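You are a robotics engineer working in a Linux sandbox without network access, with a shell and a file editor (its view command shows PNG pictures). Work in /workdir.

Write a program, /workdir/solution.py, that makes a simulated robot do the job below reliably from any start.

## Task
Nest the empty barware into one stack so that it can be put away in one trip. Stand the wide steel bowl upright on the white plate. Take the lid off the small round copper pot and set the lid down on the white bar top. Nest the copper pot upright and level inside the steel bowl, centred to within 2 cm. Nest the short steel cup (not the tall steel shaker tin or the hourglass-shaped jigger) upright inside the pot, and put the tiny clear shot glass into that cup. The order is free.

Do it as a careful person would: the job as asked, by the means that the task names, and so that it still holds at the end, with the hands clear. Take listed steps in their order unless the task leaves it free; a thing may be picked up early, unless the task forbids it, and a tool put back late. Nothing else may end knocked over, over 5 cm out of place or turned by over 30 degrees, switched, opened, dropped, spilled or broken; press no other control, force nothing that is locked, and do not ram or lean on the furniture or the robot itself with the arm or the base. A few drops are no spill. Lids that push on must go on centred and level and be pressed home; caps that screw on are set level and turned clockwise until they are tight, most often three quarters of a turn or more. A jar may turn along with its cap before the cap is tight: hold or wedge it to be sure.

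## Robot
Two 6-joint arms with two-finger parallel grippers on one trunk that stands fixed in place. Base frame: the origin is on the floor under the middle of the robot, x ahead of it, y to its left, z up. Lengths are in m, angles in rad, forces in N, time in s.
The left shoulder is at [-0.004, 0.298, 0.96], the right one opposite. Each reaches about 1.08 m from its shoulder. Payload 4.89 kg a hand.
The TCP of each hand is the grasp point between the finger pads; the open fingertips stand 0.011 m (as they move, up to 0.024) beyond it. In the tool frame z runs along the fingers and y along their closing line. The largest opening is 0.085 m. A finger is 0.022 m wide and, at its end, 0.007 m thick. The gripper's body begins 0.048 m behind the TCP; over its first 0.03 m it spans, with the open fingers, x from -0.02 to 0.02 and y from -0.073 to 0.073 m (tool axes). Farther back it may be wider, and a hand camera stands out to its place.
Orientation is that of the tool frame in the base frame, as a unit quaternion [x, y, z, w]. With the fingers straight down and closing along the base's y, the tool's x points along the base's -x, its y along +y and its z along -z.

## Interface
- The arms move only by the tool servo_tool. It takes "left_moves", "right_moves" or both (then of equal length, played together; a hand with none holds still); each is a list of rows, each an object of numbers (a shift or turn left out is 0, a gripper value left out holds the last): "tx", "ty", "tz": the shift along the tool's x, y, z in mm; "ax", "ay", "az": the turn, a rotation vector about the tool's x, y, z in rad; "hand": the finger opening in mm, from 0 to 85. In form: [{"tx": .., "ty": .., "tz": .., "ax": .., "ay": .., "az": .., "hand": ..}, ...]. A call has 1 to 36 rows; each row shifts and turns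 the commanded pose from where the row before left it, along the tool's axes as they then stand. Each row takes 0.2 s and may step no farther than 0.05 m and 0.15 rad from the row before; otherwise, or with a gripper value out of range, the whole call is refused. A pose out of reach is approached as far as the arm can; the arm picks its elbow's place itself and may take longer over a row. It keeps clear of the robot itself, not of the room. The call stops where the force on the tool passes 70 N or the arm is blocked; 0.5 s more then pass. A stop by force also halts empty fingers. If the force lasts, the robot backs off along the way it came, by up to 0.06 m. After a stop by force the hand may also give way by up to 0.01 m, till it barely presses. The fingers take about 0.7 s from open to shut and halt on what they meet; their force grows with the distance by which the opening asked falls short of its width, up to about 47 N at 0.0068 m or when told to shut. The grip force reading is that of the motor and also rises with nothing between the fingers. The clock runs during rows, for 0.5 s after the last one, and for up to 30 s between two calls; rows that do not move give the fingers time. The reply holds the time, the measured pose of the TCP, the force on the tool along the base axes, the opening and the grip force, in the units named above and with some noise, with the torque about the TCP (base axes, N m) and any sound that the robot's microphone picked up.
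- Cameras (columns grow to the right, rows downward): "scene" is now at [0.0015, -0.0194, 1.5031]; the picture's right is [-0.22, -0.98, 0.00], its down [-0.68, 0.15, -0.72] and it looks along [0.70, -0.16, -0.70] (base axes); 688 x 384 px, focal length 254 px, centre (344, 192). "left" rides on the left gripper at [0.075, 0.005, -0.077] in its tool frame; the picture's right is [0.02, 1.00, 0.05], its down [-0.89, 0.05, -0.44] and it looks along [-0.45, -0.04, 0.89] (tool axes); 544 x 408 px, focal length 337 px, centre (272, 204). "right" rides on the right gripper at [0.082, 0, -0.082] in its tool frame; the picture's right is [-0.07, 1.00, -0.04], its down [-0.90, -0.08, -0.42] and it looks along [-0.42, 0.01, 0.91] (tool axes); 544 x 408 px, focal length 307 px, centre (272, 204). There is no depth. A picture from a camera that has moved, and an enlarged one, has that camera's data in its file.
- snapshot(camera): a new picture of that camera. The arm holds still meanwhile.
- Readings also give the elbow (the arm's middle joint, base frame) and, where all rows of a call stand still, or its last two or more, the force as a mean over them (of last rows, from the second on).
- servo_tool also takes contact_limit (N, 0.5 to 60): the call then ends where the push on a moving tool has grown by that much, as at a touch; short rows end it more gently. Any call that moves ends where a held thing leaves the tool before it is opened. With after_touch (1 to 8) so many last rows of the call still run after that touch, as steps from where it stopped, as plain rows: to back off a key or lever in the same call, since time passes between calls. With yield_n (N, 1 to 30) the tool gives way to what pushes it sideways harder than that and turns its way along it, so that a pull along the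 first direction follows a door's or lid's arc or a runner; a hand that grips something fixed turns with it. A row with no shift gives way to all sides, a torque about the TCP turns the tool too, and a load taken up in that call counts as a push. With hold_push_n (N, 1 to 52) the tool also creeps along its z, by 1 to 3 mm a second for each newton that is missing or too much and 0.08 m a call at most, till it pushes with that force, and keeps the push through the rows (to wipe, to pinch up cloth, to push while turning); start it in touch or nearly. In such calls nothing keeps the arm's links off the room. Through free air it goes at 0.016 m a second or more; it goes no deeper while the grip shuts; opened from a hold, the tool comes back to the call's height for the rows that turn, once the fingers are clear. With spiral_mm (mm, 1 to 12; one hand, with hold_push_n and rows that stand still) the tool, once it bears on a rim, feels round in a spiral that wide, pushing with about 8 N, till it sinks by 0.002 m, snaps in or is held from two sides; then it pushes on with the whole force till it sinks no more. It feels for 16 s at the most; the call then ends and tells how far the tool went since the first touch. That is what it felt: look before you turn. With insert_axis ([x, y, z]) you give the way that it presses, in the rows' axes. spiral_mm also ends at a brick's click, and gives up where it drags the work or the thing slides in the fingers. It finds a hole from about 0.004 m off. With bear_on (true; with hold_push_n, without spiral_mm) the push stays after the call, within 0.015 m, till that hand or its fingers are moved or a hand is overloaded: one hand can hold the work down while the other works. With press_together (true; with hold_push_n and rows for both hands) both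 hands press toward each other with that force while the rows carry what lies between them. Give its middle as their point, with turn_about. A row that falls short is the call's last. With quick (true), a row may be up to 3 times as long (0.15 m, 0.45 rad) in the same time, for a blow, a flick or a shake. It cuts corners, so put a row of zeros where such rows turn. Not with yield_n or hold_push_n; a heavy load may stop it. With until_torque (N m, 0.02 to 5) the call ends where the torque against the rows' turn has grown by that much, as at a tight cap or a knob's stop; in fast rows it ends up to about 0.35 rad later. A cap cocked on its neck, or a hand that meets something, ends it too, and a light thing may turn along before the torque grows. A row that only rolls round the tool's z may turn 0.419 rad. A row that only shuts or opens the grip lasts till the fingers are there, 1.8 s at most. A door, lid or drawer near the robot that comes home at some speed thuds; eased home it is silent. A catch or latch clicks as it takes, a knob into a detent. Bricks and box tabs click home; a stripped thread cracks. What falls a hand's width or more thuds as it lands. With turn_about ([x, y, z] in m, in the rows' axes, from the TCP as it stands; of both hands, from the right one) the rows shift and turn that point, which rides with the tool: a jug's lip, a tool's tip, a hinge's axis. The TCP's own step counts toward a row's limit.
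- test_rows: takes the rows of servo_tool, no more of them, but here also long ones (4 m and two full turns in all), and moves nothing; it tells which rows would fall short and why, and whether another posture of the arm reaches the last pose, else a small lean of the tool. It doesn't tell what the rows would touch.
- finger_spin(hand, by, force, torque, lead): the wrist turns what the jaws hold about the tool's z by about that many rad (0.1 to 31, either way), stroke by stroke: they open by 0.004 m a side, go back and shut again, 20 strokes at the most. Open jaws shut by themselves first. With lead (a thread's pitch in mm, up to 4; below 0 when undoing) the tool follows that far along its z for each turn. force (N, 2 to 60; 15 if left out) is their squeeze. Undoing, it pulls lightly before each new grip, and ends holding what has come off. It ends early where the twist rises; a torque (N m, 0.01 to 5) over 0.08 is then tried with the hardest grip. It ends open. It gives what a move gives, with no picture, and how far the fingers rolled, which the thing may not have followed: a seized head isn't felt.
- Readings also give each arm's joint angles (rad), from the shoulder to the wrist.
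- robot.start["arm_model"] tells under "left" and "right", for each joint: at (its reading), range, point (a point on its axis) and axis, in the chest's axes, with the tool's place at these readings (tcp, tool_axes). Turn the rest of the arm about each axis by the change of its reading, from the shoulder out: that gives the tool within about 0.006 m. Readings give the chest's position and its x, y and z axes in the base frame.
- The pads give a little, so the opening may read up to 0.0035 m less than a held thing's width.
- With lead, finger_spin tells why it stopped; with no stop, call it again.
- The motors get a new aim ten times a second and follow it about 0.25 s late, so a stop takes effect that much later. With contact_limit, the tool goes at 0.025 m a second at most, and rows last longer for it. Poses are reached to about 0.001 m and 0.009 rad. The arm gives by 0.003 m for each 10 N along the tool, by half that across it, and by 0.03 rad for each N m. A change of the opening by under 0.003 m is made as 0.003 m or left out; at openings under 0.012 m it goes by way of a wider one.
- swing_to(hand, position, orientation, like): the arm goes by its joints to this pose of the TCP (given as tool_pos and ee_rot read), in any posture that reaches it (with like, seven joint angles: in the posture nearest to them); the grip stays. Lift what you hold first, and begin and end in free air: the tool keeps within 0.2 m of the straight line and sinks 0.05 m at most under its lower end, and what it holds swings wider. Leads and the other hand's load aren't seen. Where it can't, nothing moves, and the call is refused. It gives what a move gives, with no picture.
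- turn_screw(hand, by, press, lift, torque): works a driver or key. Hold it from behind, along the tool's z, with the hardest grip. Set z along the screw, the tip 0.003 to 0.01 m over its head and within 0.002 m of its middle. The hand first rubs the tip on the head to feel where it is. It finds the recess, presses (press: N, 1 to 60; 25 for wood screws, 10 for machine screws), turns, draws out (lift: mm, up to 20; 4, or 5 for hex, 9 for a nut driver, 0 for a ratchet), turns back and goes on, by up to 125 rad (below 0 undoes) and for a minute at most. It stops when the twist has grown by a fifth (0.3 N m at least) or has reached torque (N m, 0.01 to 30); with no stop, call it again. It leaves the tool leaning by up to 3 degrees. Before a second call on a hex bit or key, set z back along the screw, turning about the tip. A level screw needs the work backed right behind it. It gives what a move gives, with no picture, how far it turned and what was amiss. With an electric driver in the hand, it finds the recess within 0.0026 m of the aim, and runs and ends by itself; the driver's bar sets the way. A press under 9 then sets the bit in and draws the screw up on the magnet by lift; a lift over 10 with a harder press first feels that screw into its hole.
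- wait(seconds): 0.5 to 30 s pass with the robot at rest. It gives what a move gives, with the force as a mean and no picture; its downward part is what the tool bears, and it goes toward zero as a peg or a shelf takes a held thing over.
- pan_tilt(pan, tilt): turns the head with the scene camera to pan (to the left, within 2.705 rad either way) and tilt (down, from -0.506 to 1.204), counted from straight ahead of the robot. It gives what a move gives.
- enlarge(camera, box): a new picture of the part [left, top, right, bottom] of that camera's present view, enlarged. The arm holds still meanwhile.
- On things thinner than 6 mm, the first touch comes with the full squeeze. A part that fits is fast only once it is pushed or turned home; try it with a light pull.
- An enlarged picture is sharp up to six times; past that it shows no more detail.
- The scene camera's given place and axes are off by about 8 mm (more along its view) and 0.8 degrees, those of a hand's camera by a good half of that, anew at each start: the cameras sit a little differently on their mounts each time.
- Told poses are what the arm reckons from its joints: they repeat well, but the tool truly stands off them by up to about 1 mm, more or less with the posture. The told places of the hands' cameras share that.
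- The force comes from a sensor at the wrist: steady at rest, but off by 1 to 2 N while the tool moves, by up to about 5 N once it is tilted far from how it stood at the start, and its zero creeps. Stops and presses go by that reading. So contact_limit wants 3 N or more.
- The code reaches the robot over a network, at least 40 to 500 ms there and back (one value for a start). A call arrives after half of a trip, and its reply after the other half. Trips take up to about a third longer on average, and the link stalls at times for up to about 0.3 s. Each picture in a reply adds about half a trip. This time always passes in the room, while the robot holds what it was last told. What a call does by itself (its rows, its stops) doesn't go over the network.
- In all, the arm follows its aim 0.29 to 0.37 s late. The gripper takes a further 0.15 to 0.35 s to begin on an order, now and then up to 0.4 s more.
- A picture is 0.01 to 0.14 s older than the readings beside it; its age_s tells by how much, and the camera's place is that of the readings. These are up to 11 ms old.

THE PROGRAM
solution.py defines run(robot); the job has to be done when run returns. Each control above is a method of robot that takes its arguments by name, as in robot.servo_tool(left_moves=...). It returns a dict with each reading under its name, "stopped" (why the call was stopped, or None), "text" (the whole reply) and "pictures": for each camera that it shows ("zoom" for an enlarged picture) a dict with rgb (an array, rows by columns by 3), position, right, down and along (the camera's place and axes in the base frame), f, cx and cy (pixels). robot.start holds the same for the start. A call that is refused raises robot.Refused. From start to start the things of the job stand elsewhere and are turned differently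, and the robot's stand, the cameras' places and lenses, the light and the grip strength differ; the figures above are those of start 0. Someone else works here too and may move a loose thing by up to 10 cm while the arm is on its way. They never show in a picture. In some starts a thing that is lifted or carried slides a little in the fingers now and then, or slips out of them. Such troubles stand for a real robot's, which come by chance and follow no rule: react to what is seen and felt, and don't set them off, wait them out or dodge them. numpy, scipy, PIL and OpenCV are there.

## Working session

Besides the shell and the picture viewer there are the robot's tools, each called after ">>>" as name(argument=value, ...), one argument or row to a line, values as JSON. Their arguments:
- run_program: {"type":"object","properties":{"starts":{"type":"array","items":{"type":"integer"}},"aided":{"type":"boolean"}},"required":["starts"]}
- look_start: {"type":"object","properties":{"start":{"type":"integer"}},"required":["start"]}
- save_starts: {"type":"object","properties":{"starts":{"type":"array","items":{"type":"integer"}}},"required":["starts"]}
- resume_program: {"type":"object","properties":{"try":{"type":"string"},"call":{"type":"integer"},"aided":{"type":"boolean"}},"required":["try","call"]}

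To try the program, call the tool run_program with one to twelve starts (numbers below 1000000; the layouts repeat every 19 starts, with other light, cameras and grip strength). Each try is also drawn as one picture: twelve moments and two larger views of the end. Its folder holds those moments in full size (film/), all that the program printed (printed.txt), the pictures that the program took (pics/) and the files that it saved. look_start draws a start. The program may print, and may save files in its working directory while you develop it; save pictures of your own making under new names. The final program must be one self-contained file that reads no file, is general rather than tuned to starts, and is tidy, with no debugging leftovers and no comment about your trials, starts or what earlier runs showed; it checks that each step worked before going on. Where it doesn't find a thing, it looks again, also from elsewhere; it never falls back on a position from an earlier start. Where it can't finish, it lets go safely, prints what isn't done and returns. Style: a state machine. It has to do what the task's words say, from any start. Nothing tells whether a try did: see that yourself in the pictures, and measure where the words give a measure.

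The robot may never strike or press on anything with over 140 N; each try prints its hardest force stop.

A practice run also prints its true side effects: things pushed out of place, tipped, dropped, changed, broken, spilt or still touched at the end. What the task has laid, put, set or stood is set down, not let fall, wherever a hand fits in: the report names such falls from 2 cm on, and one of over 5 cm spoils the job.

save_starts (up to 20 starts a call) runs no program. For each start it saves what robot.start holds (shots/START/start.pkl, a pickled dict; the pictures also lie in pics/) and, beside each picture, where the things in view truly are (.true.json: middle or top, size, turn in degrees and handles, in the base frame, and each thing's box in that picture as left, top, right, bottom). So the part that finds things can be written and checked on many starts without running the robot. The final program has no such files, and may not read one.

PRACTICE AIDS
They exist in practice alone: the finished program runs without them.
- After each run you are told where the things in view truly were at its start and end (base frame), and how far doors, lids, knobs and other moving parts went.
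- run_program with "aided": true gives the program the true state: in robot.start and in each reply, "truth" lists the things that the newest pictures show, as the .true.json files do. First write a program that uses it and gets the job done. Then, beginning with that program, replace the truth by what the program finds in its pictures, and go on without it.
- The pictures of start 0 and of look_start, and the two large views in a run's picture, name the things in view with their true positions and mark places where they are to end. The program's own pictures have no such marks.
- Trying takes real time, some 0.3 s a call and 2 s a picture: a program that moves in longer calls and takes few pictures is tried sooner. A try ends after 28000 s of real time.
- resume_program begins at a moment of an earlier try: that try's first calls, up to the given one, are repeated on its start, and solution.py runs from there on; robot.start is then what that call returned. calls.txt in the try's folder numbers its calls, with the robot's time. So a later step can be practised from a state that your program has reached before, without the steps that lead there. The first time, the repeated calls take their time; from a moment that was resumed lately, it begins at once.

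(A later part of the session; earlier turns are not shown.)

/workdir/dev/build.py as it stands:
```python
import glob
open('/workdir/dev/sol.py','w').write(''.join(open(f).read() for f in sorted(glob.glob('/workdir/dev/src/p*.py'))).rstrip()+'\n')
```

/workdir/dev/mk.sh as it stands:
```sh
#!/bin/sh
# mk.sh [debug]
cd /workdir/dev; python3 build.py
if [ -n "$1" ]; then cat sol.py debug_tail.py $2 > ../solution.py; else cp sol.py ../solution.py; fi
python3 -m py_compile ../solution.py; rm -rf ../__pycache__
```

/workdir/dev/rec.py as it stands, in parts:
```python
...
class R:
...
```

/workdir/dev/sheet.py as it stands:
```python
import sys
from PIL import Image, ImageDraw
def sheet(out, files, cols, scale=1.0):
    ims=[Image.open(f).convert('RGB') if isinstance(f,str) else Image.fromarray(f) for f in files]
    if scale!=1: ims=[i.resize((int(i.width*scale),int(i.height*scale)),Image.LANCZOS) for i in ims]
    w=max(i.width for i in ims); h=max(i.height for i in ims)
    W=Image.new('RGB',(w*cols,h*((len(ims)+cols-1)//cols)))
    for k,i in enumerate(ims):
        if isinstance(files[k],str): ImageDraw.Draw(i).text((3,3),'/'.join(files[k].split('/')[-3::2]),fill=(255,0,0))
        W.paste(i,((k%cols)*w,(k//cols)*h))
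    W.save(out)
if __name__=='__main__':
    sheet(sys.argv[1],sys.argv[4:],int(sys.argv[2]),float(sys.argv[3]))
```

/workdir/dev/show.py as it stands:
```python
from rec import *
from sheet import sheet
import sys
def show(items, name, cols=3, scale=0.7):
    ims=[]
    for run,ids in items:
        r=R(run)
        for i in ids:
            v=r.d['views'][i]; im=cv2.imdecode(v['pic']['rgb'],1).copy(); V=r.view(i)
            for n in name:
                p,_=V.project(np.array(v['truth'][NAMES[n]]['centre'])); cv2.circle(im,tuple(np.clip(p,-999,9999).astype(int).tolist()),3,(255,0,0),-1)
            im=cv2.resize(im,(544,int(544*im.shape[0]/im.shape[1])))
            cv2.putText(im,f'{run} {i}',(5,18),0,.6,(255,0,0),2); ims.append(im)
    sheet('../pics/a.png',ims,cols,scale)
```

>>> resume_program(
  try="022_start308",
  call=126,
  aided=true,
)

```text
start 308: the program ran to its end; ended at 200 s after 25 calls; force stops 0; side effects: none; picture: runs/034_start308/film.png
truly, at the start (base frame, m): steel ice bowl middle [1.013, -0.421, 0.952], turned -112.0 degrees; side plate middle [0.821, -0.032, 0.917], turned -86.0 degrees; copper lid middle [0.713, 0.319, 0.99], turned 150.0 degrees; white bar top top [0.967, -0.149, 0.907], turned -91.0 degrees; copper pot middle [0.713, 0.319, 0.943], turned 150.0 degrees; steel julep cup middle [0.651, -0.252, 0.961], turned 56.0 degrees; shot glass middle [0.889, 0.206, 0.937], turned -62.0 degrees
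truly, at the end (base frame, m): steel ice bowl middle [0.821, -0.035, 0.961], turned -130.0 degrees; side plate middle [0.821, -0.032, 0.917], turned -85.0 degrees; copper lid middle [0.721, 0.16, 0.923], turned 134.0 degrees; white bar top top [0.967, -0.149, 0.907], turned -91.0 degrees; copper pot middle [0.821, -0.035, 0.955], turned 120.0 degrees; steel julep cup middle [0.814, -0.033, 0.977], turned 23.0 degrees; copper pot top [0.822, -0.036, 0.923], turned 120.0 degrees; shot glass middle [0.808, -0.027, 0.957], turned -107.0 degrees
The barware is nested.
```

```bash
cd /workdir/dev && cut -c1-170 $(ls -d ../runs/* | tail -1)/log.txt | head -18; ./mk.sh debug
```

```text
3 t174 RELEASE
     z 1.018 w 0.0199 glass [0.822, -0.044, 0.968] 8
     z 1.018 w 0.026 glass [0.808, -0.033, 0.958] 4
     z 1.018 w 0.0319 glass [0.808, -0.033, 0.958] 5
     z 1.084 w 0.0319 glass [0.808, -0.027, 0.957] 2
12 t187 VERIFY
     locate shot glass v16 15.2 s0.11 r0.32 l1.00 err [-1.3 0.4 1.6] tilt 0/2
16 t191 CHOOSE
16 t191 INSPECT
     locate white plate v19 1.6 l0.75 s0.72 r0.68 l0.81 err [-2.0 0.7 2.9] tilt 0/0
     locate steel bowl v19 1.6 l1.00 s1.00 r1.00 l0.99 err [-1.1 -0.1 2.3] tilt 2/2
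     locate copper pot v19 0.3 l1.00 s0.65 r0.64 l0.66 err [-0.5 0.5 2.6] tilt 2/2
     locate steel cup v19 6.7 l1.00 s0.95 r0.97 l0.99 err [0.2 0.7 0.7] tilt 0/2
     locate copper lid v19 0.5 l0.49 s1.00 r0.00 l0.80 s1.00 r0.00 l0.96 err [-1.0 0.6 -9.9] tilt 4/0
```

>>> run_program(
  starts=[324,325,326,327,328,329,330,331,332,333,334,335],
)

```text
start 324: the program ran to its end; ended at 294 s after 157 calls; force stops 0; side effects: none; picture: runs/035_start324/film.png
truly, at the start (base frame, m): steel ice bowl middle [0.632, -0.372, 0.942], turned 7.0 degrees; side plate middle [0.801, -0.06, 0.907], turned -149.0 degrees; copper lid middle [0.799, 0.286, 0.98], turned -69.0 degrees; white bar top top [0.925, -0.18, 0.897], turned -93.0 degrees; copper pot middle [0.799, 0.286, 0.933], turned -69.0 degrees; ice bowl top [0.632, -0.372, 0.901], turned 7.0 degrees; steel julep cup middle [0.611, -0.081, 0.951], turned -6.0 degrees; shot glass middle [0.661, 0.266, 0.927], turned -89.0 degrees; coffee liqueur bottle stopper middle [0.681, 0.125, 1.128], turned -53.0 degrees; coffee liqueur bottle middle [0.681, 0.125, 1.013], turned -53.0 degrees
truly, at the end (base frame, m): steel ice bowl middle [0.801, -0.06, 0.949], turned 23.0 degrees; side plate middle [0.801, -0.06, 0.907], turned -149.0 degrees; copper lid middle [0.87, 0.46, 0.913], turned -53.0 degrees; white bar top top [0.925, -0.18, 0.897], turned -93.0 degrees; copper pot middle [0.803, -0.059, 0.943], turned -89.0 degrees; steel julep cup middle [0.797, -0.054, 0.965], turned -26.0 degrees; shot glass middle [0.797, -0.051, 0.945], turned 166.0 degrees; coffee liqueur bottle stopper middle [0.681, 0.125, 1.128], turned -53.0 degrees
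The barware is nested.

start 325: the program ran to its end; ended at 206 s after 157 calls; force stops 0; side effects: none; picture: runs/035_start325/film.png
truly, at the start (base frame, m): steel ice bowl middle [0.827, -0.412, 0.943], turned 119.0 degrees; side plate middle [0.615, 0.041, 0.908], turned 92.0 degrees; copper lid middle [0.694, 0.425, 0.98], turned -13.0 degrees; white bar top top [0.892, -0.089, 0.898], turned -93.0 degrees; copper pot middle [0.694, 0.425, 0.934], turned -13.0 degrees; steel julep cup middle [0.565, -0.261, 0.952], turned -108.0 degrees; shot glass middle [0.58, 0.244, 0.928], turned 27.0 degrees; orange curacao bottle cap middle [0.82, 0.14, 1.14], turned 110.0 degrees; orange curacao bottle middle [0.82, 0.14, 1.021], turned 110.0 degrees
truly, at the end (base frame, m): steel ice bowl middle [0.616, 0.041, 0.95], turned 147.0 degrees; side plate middle [0.615, 0.041, 0.908], turned 92.0 degrees; copper lid middle [0.721, 0.61, 0.913], turned 2.0 degrees; white bar top top [0.892, -0.089, 0.898], turned -93.0 degrees; copper pot middle [0.615, 0.042, 0.944], turned -41.0 degrees; ice bowl top [0.616, 0.041, 0.908], turned 147.0 degrees; steel julep cup middle [0.616, 0.049, 0.966], turned -94.0 degrees; copper pot top [0.615, 0.042, 0.912], turned -41.0 degrees; shot glass middle [0.617, 0.059, 0.946], turned 10.0 degrees
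The copper pot slipped from the fingers.
The barware is nested.

start 326: the program ran to its end; ended at 194 s after 138 calls; force stops 0; side effects: none; picture: runs/035_start326/film.png
truly, at the start (base frame, m): steel ice bowl middle [0.924, -0.304, 0.936], turned -63.0 degrees; side plate middle [0.78, 0.1, 0.901], turned 160.0 degrees; copper lid middle [0.864, 0.36, 0.974], turned 91.0 degrees; white bar top top [0.967, -0.057, 0.891], turned -90.0 degrees; copper pot middle [0.864, 0.36, 0.927], turned 91.0 degrees; steel julep cup middle [0.712, -0.129, 0.945], turned -36.0 degrees; shot glass middle [0.68, 0.259, 0.921], turned 31.0 degrees
truly, at the end (base frame, m): steel ice bowl middle [0.779, 0.098, 0.943], turned -20.0 degrees; side plate middle [0.779, 0.098, 0.901], turned 160.0 degrees; copper lid middle [0.78, 0.521, 0.907], turned 76.0 degrees; white bar top top [0.967, -0.057, 0.891], turned -90.0 degrees; copper pot middle [0.783, 0.102, 0.938], turned 90.0 degrees; ice bowl top [0.779, 0.098, 0.902], turned -20.0 degrees; steel julep cup middle [0.783, 0.104, 0.96], turned -52.0 degrees; copper pot top [0.783, 0.101, 0.906], turned 90.0 degrees; shot glass middle [0.779, 0.113, 0.94], turned 15.0 degrees; mint amaro bottle cap middle [0.783, -0.511, 1.168], turned 159.0 degrees
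The barware is nested.

start 327: the program ran to its end; ended at 256 s after 155 calls; force stops 0; side effects: none; picture: runs/035_start327/film.png
truly, at the start (base frame, m): steel ice bowl middle [1.013, -0.421, 0.952], turned -112.0 degrees; side plate middle [0.821, -0.032, 0.917], turned -86.0 degrees; copper lid middle [0.713, 0.319, 0.99], turned 150.0 degrees; white bar top top [0.967, -0.149, 0.907], turned -91.0 degrees; copper pot middle [0.713, 0.319, 0.943], turned 150.0 degrees; steel julep cup middle [0.651, -0.252, 0.961], turned 56.0 degrees; shot glass middle [0.889, 0.206, 0.937], turned -62.0 degrees
truly, at the end (base frame, m): steel ice bowl middle [0.821, -0.033, 0.959], turned -147.0 degrees; side plate middle [0.821, -0.033, 0.917], turned -86.0 degrees; copper lid middle [0.72, 0.16, 0.923], turned 135.0 degrees; white bar top top [0.967, -0.149, 0.907], turned -91.0 degrees; copper pot middle [0.823, -0.033, 0.954], turned 152.0 degrees; steel julep cup middle [0.823, -0.033, 0.976], turned 26.0 degrees; copper pot top [0.823, -0.033, 0.922], turned 152.0 degrees; shot glass middle [0.817, -0.027, 0.956], turned -54.0 degrees
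The barware is nested.

start 328: the program ran to its end; ended at 246 s after 148 calls; force stops 0; side effects: none; picture: runs/035_start328/film.png
truly, at the start (base frame, m): steel ice bowl middle [0.808, -0.289, 0.953], turned 84.0 degrees; side plate middle [0.737, -0.022, 0.917], turned -75.0 degrees; copper lid middle [0.878, 0.296, 0.99], turned 174.0 degrees; white bar top top [0.892, -0.147, 0.907], turned -94.0 degrees; copper pot middle [0.878, 0.296, 0.943], turned 174.0 degrees; steel julep cup middle [0.619, -0.176, 0.961], turned 68.0 degrees; shot glass middle [0.741, 0.299, 0.937], turned -37.0 degrees; dry vermouth bottle cap middle [0.588, -0.447, 1.162], turned -118.0 degrees
truly, at the end (base frame, m): steel ice bowl middle [0.738, -0.022, 0.959], turned 85.0 degrees; side plate middle [0.738, -0.022, 0.917], turned -75.0 degrees; copper lid middle [0.781, 0.46, 0.923], turned -156.0 degrees; white bar top top [0.892, -0.147, 0.907], turned -94.0 degrees; copper pot middle [0.737, -0.02, 0.954], turned 127.0 degrees; ice bowl top [0.738, -0.022, 0.918], turned 85.0 degrees; steel julep cup middle [0.738, -0.014, 0.976], turned 79.0 degrees; copper pot top [0.737, -0.02, 0.922], turned 127.0 degrees; shot glass middle [0.741, -0.01, 0.956], turned -64.0 degrees; dry vermouth bottle cap middle [0.588, -0.447, 1.162], turned -118.0 degrees; dry vermouth bottle middle [0.588, -0.447, 1.04], turned -118.0 degrees
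The barware is nested.

start 329: the program ran to its end; ended at 228 s after 140 calls; force stops 0; side effects: none; picture: runs/035_start329/film.png
truly, at the start (base frame, m): steel ice bowl middle [0.796, -0.282, 0.954], turned -89.0 degrees; side plate middle [0.736, 0.081, 0.918], turned 153.0 degrees; copper lid middle [0.633, 0.375, 0.991], turned -132.0 degrees; white bar top top [0.885, -0.138, 0.908], turned -92.0 degrees; copper pot middle [0.633, 0.375, 0.944], turned -132.0 degrees; steel julep cup middle [0.609, -0.238, 0.962], turned 120.0 degrees; shot glass middle [0.819, 0.262, 0.938], turned 164.0 degrees
truly, at the end (base frame, m): steel ice bowl middle [0.736, 0.081, 0.96], turned -73.0 degrees; side plate middle [0.736, 0.081, 0.918], turned 153.0 degrees; copper lid middle [0.659, 0.549, 0.924], turned -117.0 degrees; white bar top top [0.885, -0.138, 0.908], turned -92.0 degrees; copper pot middle [0.736, 0.082, 0.955], turned -144.0 degrees; ice bowl top [0.737, 0.081, 0.919], turned -73.0 degrees; steel julep cup middle [0.736, 0.089, 0.977], turned 122.0 degrees; copper pot top [0.736, 0.082, 0.923], turned -144.0 degrees; shot glass middle [0.739, 0.094, 0.957], turned 119.0 degrees
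The barware is nested.

start 330: the program ran to its end; ended at 184 s after 138 calls; force stops 0; side effects: none; picture: runs/035_start330/film.png
truly, at the start (base frame, m): steel ice bowl middle [0.962, -0.27, 0.949], turned -77.0 degrees; side plate middle [0.821, 0.124, 0.913], turned 14.0 degrees; copper lid middle [0.764, 0.448, 0.986], turned 138.0 degrees; white bar top top [0.976, 0.014, 0.903], turned -86.0 degrees; copper pot middle [0.764, 0.448, 0.939], turned 138.0 degrees; steel julep cup middle [0.685, -0.14, 0.957], turned -4.0 degrees; shot glass middle [0.649, 0.12, 0.933], turned -13.0 degrees; rested tequila bottle stopper middle [0.637, 0.599, 1.225], turned -114.0 degrees; rested tequila bottle middle [0.637, 0.599, 1.065], turned -114.0 degrees
truly, at the end (base frame, m): steel ice bowl middle [0.821, 0.123, 0.955], turned -64.0 degrees; side plate middle [0.821, 0.123, 0.913], turned 14.0 degrees; copper lid middle [0.689, 0.311, 0.919], turned 154.0 degrees; white bar top top [0.976, 0.014, 0.903], turned -86.0 degrees; copper pot middle [0.821, 0.124, 0.95], turned 110.0 degrees; ice bowl top [0.821, 0.123, 0.914], turned -64.0 degrees; steel julep cup middle [0.823, 0.125, 0.972], turned 12.0 degrees; copper pot top [0.821, 0.124, 0.918], turned 110.0 degrees; shot glass middle [0.822, 0.12, 0.952], turned -14.0 degrees; rested tequila bottle stopper middle [0.637, 0.599, 1.225], turned -114.0 degrees
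The barware is nested.

start 331: the program ran to its end; ended at 191 s after 139 calls; force stops 0; side effects: none; picture: runs/035_start331/film.png
truly, at the start (base frame, m): steel ice bowl middle [0.867, -0.48, 0.942], turned 119.0 degrees; side plate middle [0.805, -0.006, 0.907], turned -95.0 degrees; copper lid middle [0.816, 0.248, 0.979], turned 38.0 degrees; white bar top top [0.938, -0.132, 0.897], turned -90.0 degrees; copper pot middle [0.816, 0.248, 0.933], turned 38.0 degrees; steel julep cup middle [0.665, -0.235, 0.951], turned 24.0 degrees; shot glass middle [0.752, 0.378, 0.927], turned 10.0 degrees
truly, at the end (base frame, m): steel ice bowl middle [0.805, -0.006, 0.948], turned 99.0 degrees; side plate middle [0.805, -0.006, 0.907], turned -95.0 degrees; copper lid middle [0.691, 0.161, 0.912], turned 23.0 degrees; white bar top top [0.938, -0.132, 0.897], turned -90.0 degrees; copper pot middle [0.805, -0.007, 0.943], turned 51.0 degrees; ice bowl top [0.805, -0.006, 0.907], turned 99.0 degrees; steel julep cup middle [0.804, 0.0, 0.965], turned 37.0 degrees; copper pot top [0.806, -0.007, 0.911], turned 51.0 degrees; shot glass middle [0.803, 0.007, 0.945], turned -10.0 degrees; mint amaro bottle cap middle [0.65, -0.431, 1.173], turned -68.0 degrees; blackcurrant liqueur bottle cap middle [0.823, -0.291, 1.187], turned -166.0 degrees
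The barware is nested.

start 332: the program ran to its end; ended at 307 s after 173 calls; force stops 0; side effects: none; picture: runs/035_start332/film.png
truly, at the start (base frame, m): steel ice bowl middle [0.983, -0.253, 0.938], turned -176.0 degrees; side plate middle [0.749, -0.04, 0.903], turned 31.0 degrees; copper lid middle [0.733, 0.296, 0.975], turned 40.0 degrees; white bar top top [0.956, -0.183, 0.893], turned -93.0 degrees; copper pot middle [0.733, 0.296, 0.929], turned 40.0 degrees; steel julep cup middle [0.638, -0.3, 0.947], turned 64.0 degrees; shot glass middle [0.662, 0.119, 0.923], turned -173.0 degrees; apricot brandy bottle stopper middle [0.661, -0.503, 1.083], turned -33.0 degrees
truly, at the end (base frame, m): steel ice bowl middle [0.747, -0.041, 0.944], turned 135.0 degrees; side plate middle [0.747, -0.041, 0.903], turned 31.0 degrees; copper lid middle [0.751, 0.49, 0.908], turned 55.0 degrees; white bar top top [0.956, -0.183, 0.893], turned -93.0 degrees; copper pot middle [0.746, -0.04, 0.939], turned 19.0 degrees; ice bowl top [0.747, -0.041, 0.903], turned 135.0 degrees; steel julep cup middle [0.747, -0.033, 0.961], turned 81.0 degrees; copper pot top [0.746, -0.04, 0.907], turned 19.0 degrees; shot glass middle [0.748, -0.024, 0.941], turned 1.0 degrees; apricot brandy bottle stopper middle [0.661, -0.503, 1.083], turned -33.0 degrees
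The shot glass slipped from the fingers.
The barware is nested.

start 333: the program ran to its end; ended at 295 s after 158 calls; force stops 0; side effects: none; picture: runs/035_start333/film.png
truly, at the start (base frame, m): steel ice bowl middle [0.771, -0.326, 0.955], turned 100.0 degrees; side plate middle [0.785, -0.048, 0.919], turned -121.0 degrees; copper lid middle [0.839, 0.221, 0.992], turned -95.0 degrees; white bar top top [0.91, -0.188, 0.91], turned -95.0 degrees; copper pot middle [0.839, 0.221, 0.945], turned -95.0 degrees; ice bowl top [0.771, -0.326, 0.913], turned 100.0 degrees; steel julep cup middle [0.605, -0.142, 0.963], turned -117.0 degrees; shot glass middle [0.624, 0.277, 0.939], turned -135.0 degrees; coffee liqueur bottle stopper middle [0.636, -0.538, 1.14], turned -4.0 degrees; coffee liqueur bottle middle [0.636, -0.538, 1.025], turned -4.0 degrees
truly, at the end (base frame, m): steel ice bowl middle [0.785, -0.049, 0.961], turned 109.0 degrees; side plate middle [0.785, -0.049, 0.919], turned -121.0 degrees; copper lid middle [0.9, 0.4, 0.925], turned -125.0 degrees; white bar top top [0.91, -0.188, 0.91], turned -95.0 degrees; copper pot middle [0.784, -0.05, 0.956], turned -81.0 degrees; ice bowl top [0.785, -0.049, 0.92], turned 109.0 degrees; steel julep cup middle [0.782, -0.043, 0.978], turned -120.0 degrees; copper pot top [0.784, -0.05, 0.924], turned -81.0 degrees; shot glass middle [0.779, -0.035, 0.958], turned -122.0 degrees; coffee liqueur bottle stopper middle [0.636, -0.538, 1.14], turned -4.0 degrees
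The shot glass slipped from the fingers.
The barware is nested.

start 334: the program ran to its end; ended at 232 s after 140 calls; force stops 0; side effects: none; picture: runs/035_start334/film.png
truly, at the start (base frame, m): steel ice bowl middle [0.735, -0.355, 0.954], turned -13.0 degrees; side plate middle [0.797, 0.009, 0.919], turned 28.0 degrees; copper lid middle [0.631, 0.203, 0.991], turned 94.0 degrees; white bar top top [0.916, -0.173, 0.909], turned -95.0 degrees; copper pot middle [0.631, 0.203, 0.945], turned 94.0 degrees; ice bowl top [0.735, -0.355, 0.913], turned -13.0 degrees; steel julep cup middle [0.694, -0.188, 0.963], turned 29.0 degrees; shot glass middle [0.79, 0.307, 0.939], turned 14.0 degrees
truly, at the end (base frame, m): steel ice bowl middle [0.797, 0.009, 0.961], turned -57.0 degrees; side plate middle [0.797, 0.009, 0.919], turned 28.0 degrees; copper lid middle [0.744, 0.677, 0.924], turned 124.0 degrees; white bar top top [0.916, -0.173, 0.909], turned -95.0 degrees; copper pot middle [0.799, 0.009, 0.955], turned 95.0 degrees; steel julep cup middle [0.793, 0.004, 0.977], turned 82.0 degrees; shot glass middle [0.79, -0.005, 0.957], turned -17.0 degrees; rested tequila bottle stopper middle [0.687, 0.483, 1.23], turned -44.0 degrees
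The barware is nested.

start 335: the program ran to its end; ended at 230 s after 140 calls; force stops 0; side effects: none; picture: runs/035_start335/film.png
truly, at the start (base frame, m): steel ice bowl middle [0.932, -0.264, 0.936], turned 89.0 degrees; side plate middle [0.731, 0.093, 0.901], turned 10.0 degrees; copper lid middle [0.772, 0.412, 0.973], turned 174.0 degrees; white bar top top [0.978, 0.002, 0.891], turned -85.0 degrees; copper pot middle [0.772, 0.412, 0.927], turned 174.0 degrees; steel julep cup middle [0.689, -0.227, 0.945], turned 107.0 degrees; shot glass middle [0.653, 0.437, 0.921], turned 58.0 degrees
truly, at the end (base frame, m): steel ice bowl middle [0.731, 0.093, 0.943], turned 117.0 degrees; side plate middle [0.731, 0.093, 0.901], turned 10.0 degrees; copper lid middle [0.72, 0.581, 0.906], turned -172.0 degrees; white bar top top [0.978, 0.002, 0.891], turned -85.0 degrees; copper pot middle [0.73, 0.093, 0.937], turned 162.0 degrees; ice bowl top [0.731, 0.093, 0.901], turned 117.0 degrees; steel julep cup middle [0.727, 0.087, 0.959], turned 107.0 degrees; copper pot top [0.73, 0.093, 0.905], turned 162.0 degrees; shot glass middle [0.724, 0.082, 0.939], turned 31.0 degrees
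The barware is nested.
```

```bash
cd /workdir/dev && n=$(ls -d ../runs/* | tail -1 | sed 's/.*runs.//;s/_.*//'); echo $n; python3 sm.py $n
```

```text
035
324 e0.0 | bowl r | lid l grasp(w12.8,z-3.7) | pot>aside l c18.5 | pot r | cup r | glass r low20.8 cup~6.3
325 e0.0 | bowl r | lid l | pot l SLIP6 SEARCH(0) ev1.97 | pot l | cup r | glass l low16.5 glass~18.6 cup~7.1
326 e0.0 | bowl r | lid l | pot l | cup l | glass l low15.3 glass~17.6 pot~5.8
327 e0.0 | bowl r bowl~None SEARCH(0) ev1.91 | bowl r low4.8 | lid l | pot l | cup r | glass l low17.2
328 e0.0 | bowl r bowl~83.3 | bowl r | lid l c4.7 | pot l | cup r | glass l low18.8 cup~7.3
329 e0.0 | bowl r | lid l | pot l | cup r | glass l low18.2 cup~6.8
330 e0.0 | bowl r | lid l c6.9 | pot l | cup l | glass l low16.4
331 e0.0 | bowl r | lid l c4.4 low-3.7 | pot l | cup r cup~5.1 | glass l low15.7 glass~16.3 cup~7.8
332 e0.0 | bowl r | lid l | pot l | cup r | glass l SLIP5 SEARCH(81) ev1.25 | glass>aside r grasp(w45.5,z0.6) | glass l low16.5
333 e0.0 | bowl r | lid l | pot l | cup r | glass l SLIP7 SEARCH(1) ev1.98 | glass l low18.1 cup~6.0
334 e0.0 | bowl r | lid l c7.4 lid~5.7 | pot l | cup r | glass l low20.8 glass~18.2 cup~6.4
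335 e0.0 | bowl r | lid l | pot l | cup r | glass l low15.6 cup~7.0
```

```bash
cd /workdir/dev; python3 - <<'E'
from show import *
items=[]
for s in range(324,336):
    r=R(f'035_start{s}'); items.append((f'035_start{s}',[[l for l in r.d['locates'] if l['state']=='inspect'][0]['views'][0]]))
show(items,[],4,0.6)
E
./mk.sh; cd ..; awk 'length>120' solution.py; grep -n -i "debug\|truth\|trial\|start [0-9]\|open(\|pickle\|TODO\|print(" solution.py; wc -l solution.py; sed -n '/^class Job/,$p' solution.py
```

```text
1128:                print(f'Stopped in {state.name}: {error!r}')
1131:        print('Not done: ' + '; '.join(undone) if undone else 'The barware is nested.')
1151:            print(f'There is no safe way to move the {self.kind.name}.')
1334:        print(f'The {self.kind.name} slipped from the fingers.')
1380 solution.py
class Job:
    """The state machine: each state is a method that returns the next state."""

    def __init__(self, robot):
        self.robot = robot
        readings = dict(robot.start)
        self.arms = [Arm(robot, side, readings) for side in ('left', 'right')]
        self.eyes = Eyes(robot, self.arms)
        self.bar = None
        self.kind = None     # the piece that is being worked on
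        self.missing = None  # the piece to search for
        self.places = []     # where it has been searched for; the last place is the next to search
        self.plan = None
        self.holding = False
        self.seen = set()    # the pieces that were found when they were last looked for
        self.fallen = set()  # those that slipped and haven't been set down by hand since
        self.missed = {kind: [] for kind in STEPS}  # tool poses in which a grasp came to nothing
        self.visits = Counter()

    def run(self):
        state = State.SURVEY
        while state is not State.DONE:
            self.visits[state, self.kind] += 1
            if self.visits[state, self.kind] > PATIENCE.get(state, 30):
                state = State.GIVE_UP
            try:
                state = getattr(self, state.name.lower())()
            except Exception as error:  # a refused call, or anything else: never stop with a piece in the air
                print(f'Stopped in {state.name}: {error!r}')
                state = State.DONE if state is State.GIVE_UP else State.GIVE_UP
        undone = [step for kind, step in STEPS.items() if kind not in self.seen or not self.bar.in_place(kind)]
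        print('Not done: ' + '; '.join(undone) if undone else 'The barware is nested.')

    # ---- states

    def survey(self):
        views = self.eyes.survey()
        pieces = find_all(views, list(self.eyes.mounts.values()))
        if pieces is None:
            self.eyes.shift += (-0.04, 0, 0.01)
            return State.SURVEY
        self.bar = Bar(pieces, views)
        self.seen = set(pieces)
        return State.CHOOSE

    def choose(self):
        self.kind = next((kind for kind in STEPS if self.wanting(kind)), None)
        if self.kind is None:
            return State.INSPECT
        self.plan, cost = plan_move(self.arms, self.bar, self.piece, self.missed[self.kind])
        if cost > HOPELESS or self.bar.out_of_reach(self.kind):
            print(f'There is no safe way to move the {self.kind.name}.')
            return State.GIVE_UP
        return State.APPROACH

    def approach(self):
        arm = self.plan.arm
        self.rest([other for other in self.arms if other is not arm])
        if self.travel(arm, self.plan.hover(self.piece), self.plan.opening):
            return self.lost(self.kind)
        return State.AIM

    def aim(self):
        moved = self.locate(self.kind, ASKEW if self.piece.axis[2] < 0.995 else SLID)
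        if moved is None:
            return self.lost(self.kind)
        if moved > 0.015:
            return State.CHOOSE
        if moved > 0.003:
            self.plan.arm.move([self.plan.hover(self.piece)])
            return State.AIM
        return State.GRASP

    def grasp(self):
        arm, piece = self.plan.arm, self.piece
        pose, ahead = self.plan.tool(piece, 0), self.plan.inward(piece)
        if self.kind is LID:  # the knob is so low that the fingertips feel for the dome first
            arm.move([pose.shifted(0.012 * ahead)], 0.003, contact_limit=3)
            arm.move([arm.pose.raised(0.0015)])
        else:
            arm.move([pose], 0.005, contact_limit=5)
        if (pose.place - arm.pose.place) @ ahead < 0.006:
            arm.grip(0)
            least, most = (0.028, 0.084) if piece.lying else (0.008, 0.018) if self.kind is LID else (0.0015, 0.009)
            self.holding = least < arm.width < most and not self.pinched_far_wall()
        if not self.holding:
            self.missed[self.kind].append(pose)
        return State.CARRY if self.holding else State.RELEASE

    def carry(self):
        plan, arm = self.plan, self.plan.arm
        start = plan.column(arm.pose, 0, self.bar.headroom(plan.held(arm.pose)))[-1]
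        end = plan.column(plan.rest_pose(), 0, self.bar.headroom(plan.goal))[-1]
        stopped = arm.move(route(plan, self.bar, start, end), 0.028)
        if self.dropped(stopped):
            return self.lost(self.kind)
        return State.CARRY if stopped else State.ALIGN

    def align(self):
        if self.plan.into is None:
            return State.LOWER
        moved = self.locate(self.plan.into, SLID)
        if moved is None:
            self.lost(self.plan.into)
            return self.put_aside()
        if moved > 0.004:
            self.plan = replan_goal(self.plan, self.bar, [(self.bar.nest(self.kind), 0)], self.plan.into)
            return State.CARRY
        self.plan.goal = self.bar.nest(self.kind)
        return State.LOWER

    def lower(self):
        plan, arm = self.plan, self.plan.arm
        pose = plan.rest_pose()
        # The hand can't follow the glass to the bottom of the cup: its knuckles meet the rim a little before.
        expected = 0.018 if plan.into is CUP else 0.0
        height = arm.pose.place[2] - pose.place[2]
        for _ in range(4):  # a touch too high up counts only once it repeats
            stopped = arm.move(plan.column(pose, height, -0.025), 0.004, contact_limit=4)
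            if self.dropped(stopped):
                return self.lost(self.kind)
            before, height = height, arm.pose.place[2] - pose.place[2]
            if height < expected + 0.003 or before - height < 0.002:
                break
        if height < max(expected, self.kind.bite) + 0.012 or plan.into is None:
            return State.RELEASE
        arm.move(plan.column(pose, height, self.bar.headroom(plan.goal)))
        return State.ALIGN if self.visits[State.LOWER, self.kind] % 2 else self.put_aside()

    def release(self):
        plan, arm = self.plan, self.plan.arm
        if self.holding and plan.into:  # the next wall is near, so the outer finger only just leaves the slanted wall
            pose, narrow = arm.pose, 0.0115 + 2 * abs(self.kind.flare) * self.kind.bite
            arm.grip(narrow)
            for opening in np.linspace(narrow, LET_GO, 4)[1:]:
                arm.move([pose.shifted((opening - narrow) / 2 * plan.toward_axis())], opening=opening)
        else:
            arm.grip(max(plan.opening, LET_GO * self.holding))
        if self.holding:
            self.bar.put(plan.goal)
            self.fallen.discard(self.kind)
            self.holding = False
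        self.withdraw(arm)
        return State.VERIFY

    def verify(self):
        sunk = self.bar.out_of_reach(self.kind)
        if sunk:
            self.look_down_on(self.piece.centre)
        if self.locate(self.kind, SLID if sunk else ASKEW) is None:
            return self.lost(self.kind)
        return State.SEARCH if self.missing else State.CHOOSE

    def search(self):
        point = np.r_[self.places[-1][:2], self.bar.level + 0.06]
        piece, proof = self.bar.find_stray(self.look_around(point, 0.2), self.missing, point)
        if ENOUGH < proof < 2 * SURE:  # a doubtful find has to show in new and closer views too
            piece, proof = refine(self.look_around(piece.middle, piece.radius + 0.06), piece, ASKEW)
        if proof < SURE:
            return State.SWEEP
        self.bar.put(piece)
        self.seen.add(self.missing)
        self.missing = None
        return State.CHOOSE

    def sweep(self):
        self.rest(self.arms)
        self.places.append(self.bar.disturbed_place(self.eyes.survey(), self.missing, self.places[1:]))
        return State.SEARCH

    def inspect(self):
        stack = self.bar.pieces[GLASS].centre
        views = self.eyes.close_ups(stack, 0.125, cameras=[self.look_down_on(stack).side])
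        self.rest(self.arms)
        for kinds in (STACK[:-1], (LID,)):
            views += self.eyes.close_ups(self.bar.pieces[kinds[-1]].middle, 0.18)
            for kind in kinds:
                if self.locate(kind, SLID, views=views) is None:
                    return self.lost(kind)
        return State.DONE if all(map(self.bar.in_place, STEPS)) else State.CHOOSE

    def give_up(self):
        if self.holding:
            arm = self.plan.arm
            self.put_aside()
            if self.carry() is State.ALIGN:
                self.lower()
            else:
                arm.move([arm.pose.raised(self.bar.level + 0.03 - arm.pose.place[2])], 0.004, contact_limit=4)
            self.release()
        self.rest(self.arms)
        return State.DONE

    # ---- what the states share

    @property
    def piece(self):
        return self.bar.pieces[self.kind]

    def wanting(self, kind):
        """Whether a piece is yet to be moved; one that merely fell into its place is set down properly if it can be."""
        retake = kind in self.fallen and len(self.missed[kind]) < 3 and not self.bar.out_of_reach(kind)
        return retake or not self.bar.in_place(kind)

    def locate(self, kind, freedom, views=None):
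        """Look for a piece near its last place; returns how far it has moved, or None if it isn't there."""
        last = self.bar.pieces[kind]
        load = self.plan.held(self.plan.arm.pose) if self.holding else None
        views = views or self.eyes.close_ups(last.centre, last.radius + 0.1, load)
        piece = self.bar.find_again(views, kind, freedom)
        if piece is None:
            return None
        self.bar.put(piece, whole_stack=self.holding)
        return max(norm(new[0] - old[0]) for new, old in zip(piece.circles(), last.circles()))

    def lost(self, kind):
        self.seen.discard(kind)
        self.missing, self.places = kind, [self.bar.pieces[kind].middle]
        return State.SEARCH

    def pinched_far_wall(self):
        """Whether a pinched piece is on the wrong side of the fingers, as when it was moved while they came down."""
        piece = self.piece
        if piece.lying or piece.kind is LID:
            return False
        pinch = self.plan.arm.pose.points(np.array([[0, 0, fingertip(0) - piece.kind.bite]]))[0]
        views = self.eyes.close_ups(pinch, 2 * piece.radius + 0.04)
        mirrored = search(views, [piece.shifted(2 * (pinch - piece.centre) * (1, 1, 0))], 0.6 * piece.radius, SLID)
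        return max((proof for _, proof in mirrored), default=0) > refine(views, piece, SLID)[1] + 0.15

    def dropped(self, stopped):
        """Whether the piece has left the fingers; if so, where that happened is noted."""
        if self.plan.arm.width > 0.001 and 'left the tool' not in (stopped or ''):
            return False
        print(f'The {self.kind.name} slipped from the fingers.')
        self.bar.put(Piece.standing(self.kind, self.plan.held(self.plan.arm.pose).middle, self.bar.level))
        self.fallen.add(self.kind)
        self.holding = False
        return True

    def put_aside(self):
        """Send the held piece to a bare spot instead of its goal."""
        here = self.plan.held(self.plan.arm.pose)
        self.plan = replan_goal(self.plan, self.bar, self.bar.free_spots(here), None)
        return State.CARRY

    def withdraw(self, arm):
        """Draw the open fingers off the piece."""
        pose, plan = arm.pose, self.plan
        if plan.opening > 0.05:
            arm.move([pose.shifted(-0.04 * pose.axes[:, 2]), pose.shifted(0.03 * UP - 0.08 * pose.axes[:, 2])], 0.02)
        else:
            arm.move(plan.column(pose, 0, 0.04 + HOVER), 0.02)

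    def travel(self, arm, goal, opening):
        return arm.move(arm.way(goal, (self.bar.level if self.bar else WORK_MIDDLE[2]) + CRUISE), opening=opening)

    def rest(self, arms):
        for arm in arms:
            if norm(arm.pose.place - arm.mirrored(*REST).place) > 0.01:
                self.travel(arm, arm.mirrored(*REST), WIDEST)

    def look_down_on(self, point, sight=(0, 0, 0)):
        """Bring a hand's camera above a point; returns its arm."""
        arm, pose = plan_look(self.arms, self.bar, self.eyes.on_tool, point, turn(sight))
        self.rest([other for other in self.arms if other is not arm])
        self.travel(arm, pose, WIDEST)
        return arm

    def look_around(self, point, reach):
        """Views of the surroundings of a point from two sides, from above and from the other cameras."""
        views = []
        for sight in SIDE_SIGHTS:
            arm = self.look_down_on(point, sight)
            views += self.eyes.close_ups(point, reach, cameras=[arm.side])
        self.look_down_on(point)
        return views + self.eyes.close_ups(point, reach)


def run(robot):
    Job(robot).run()
```

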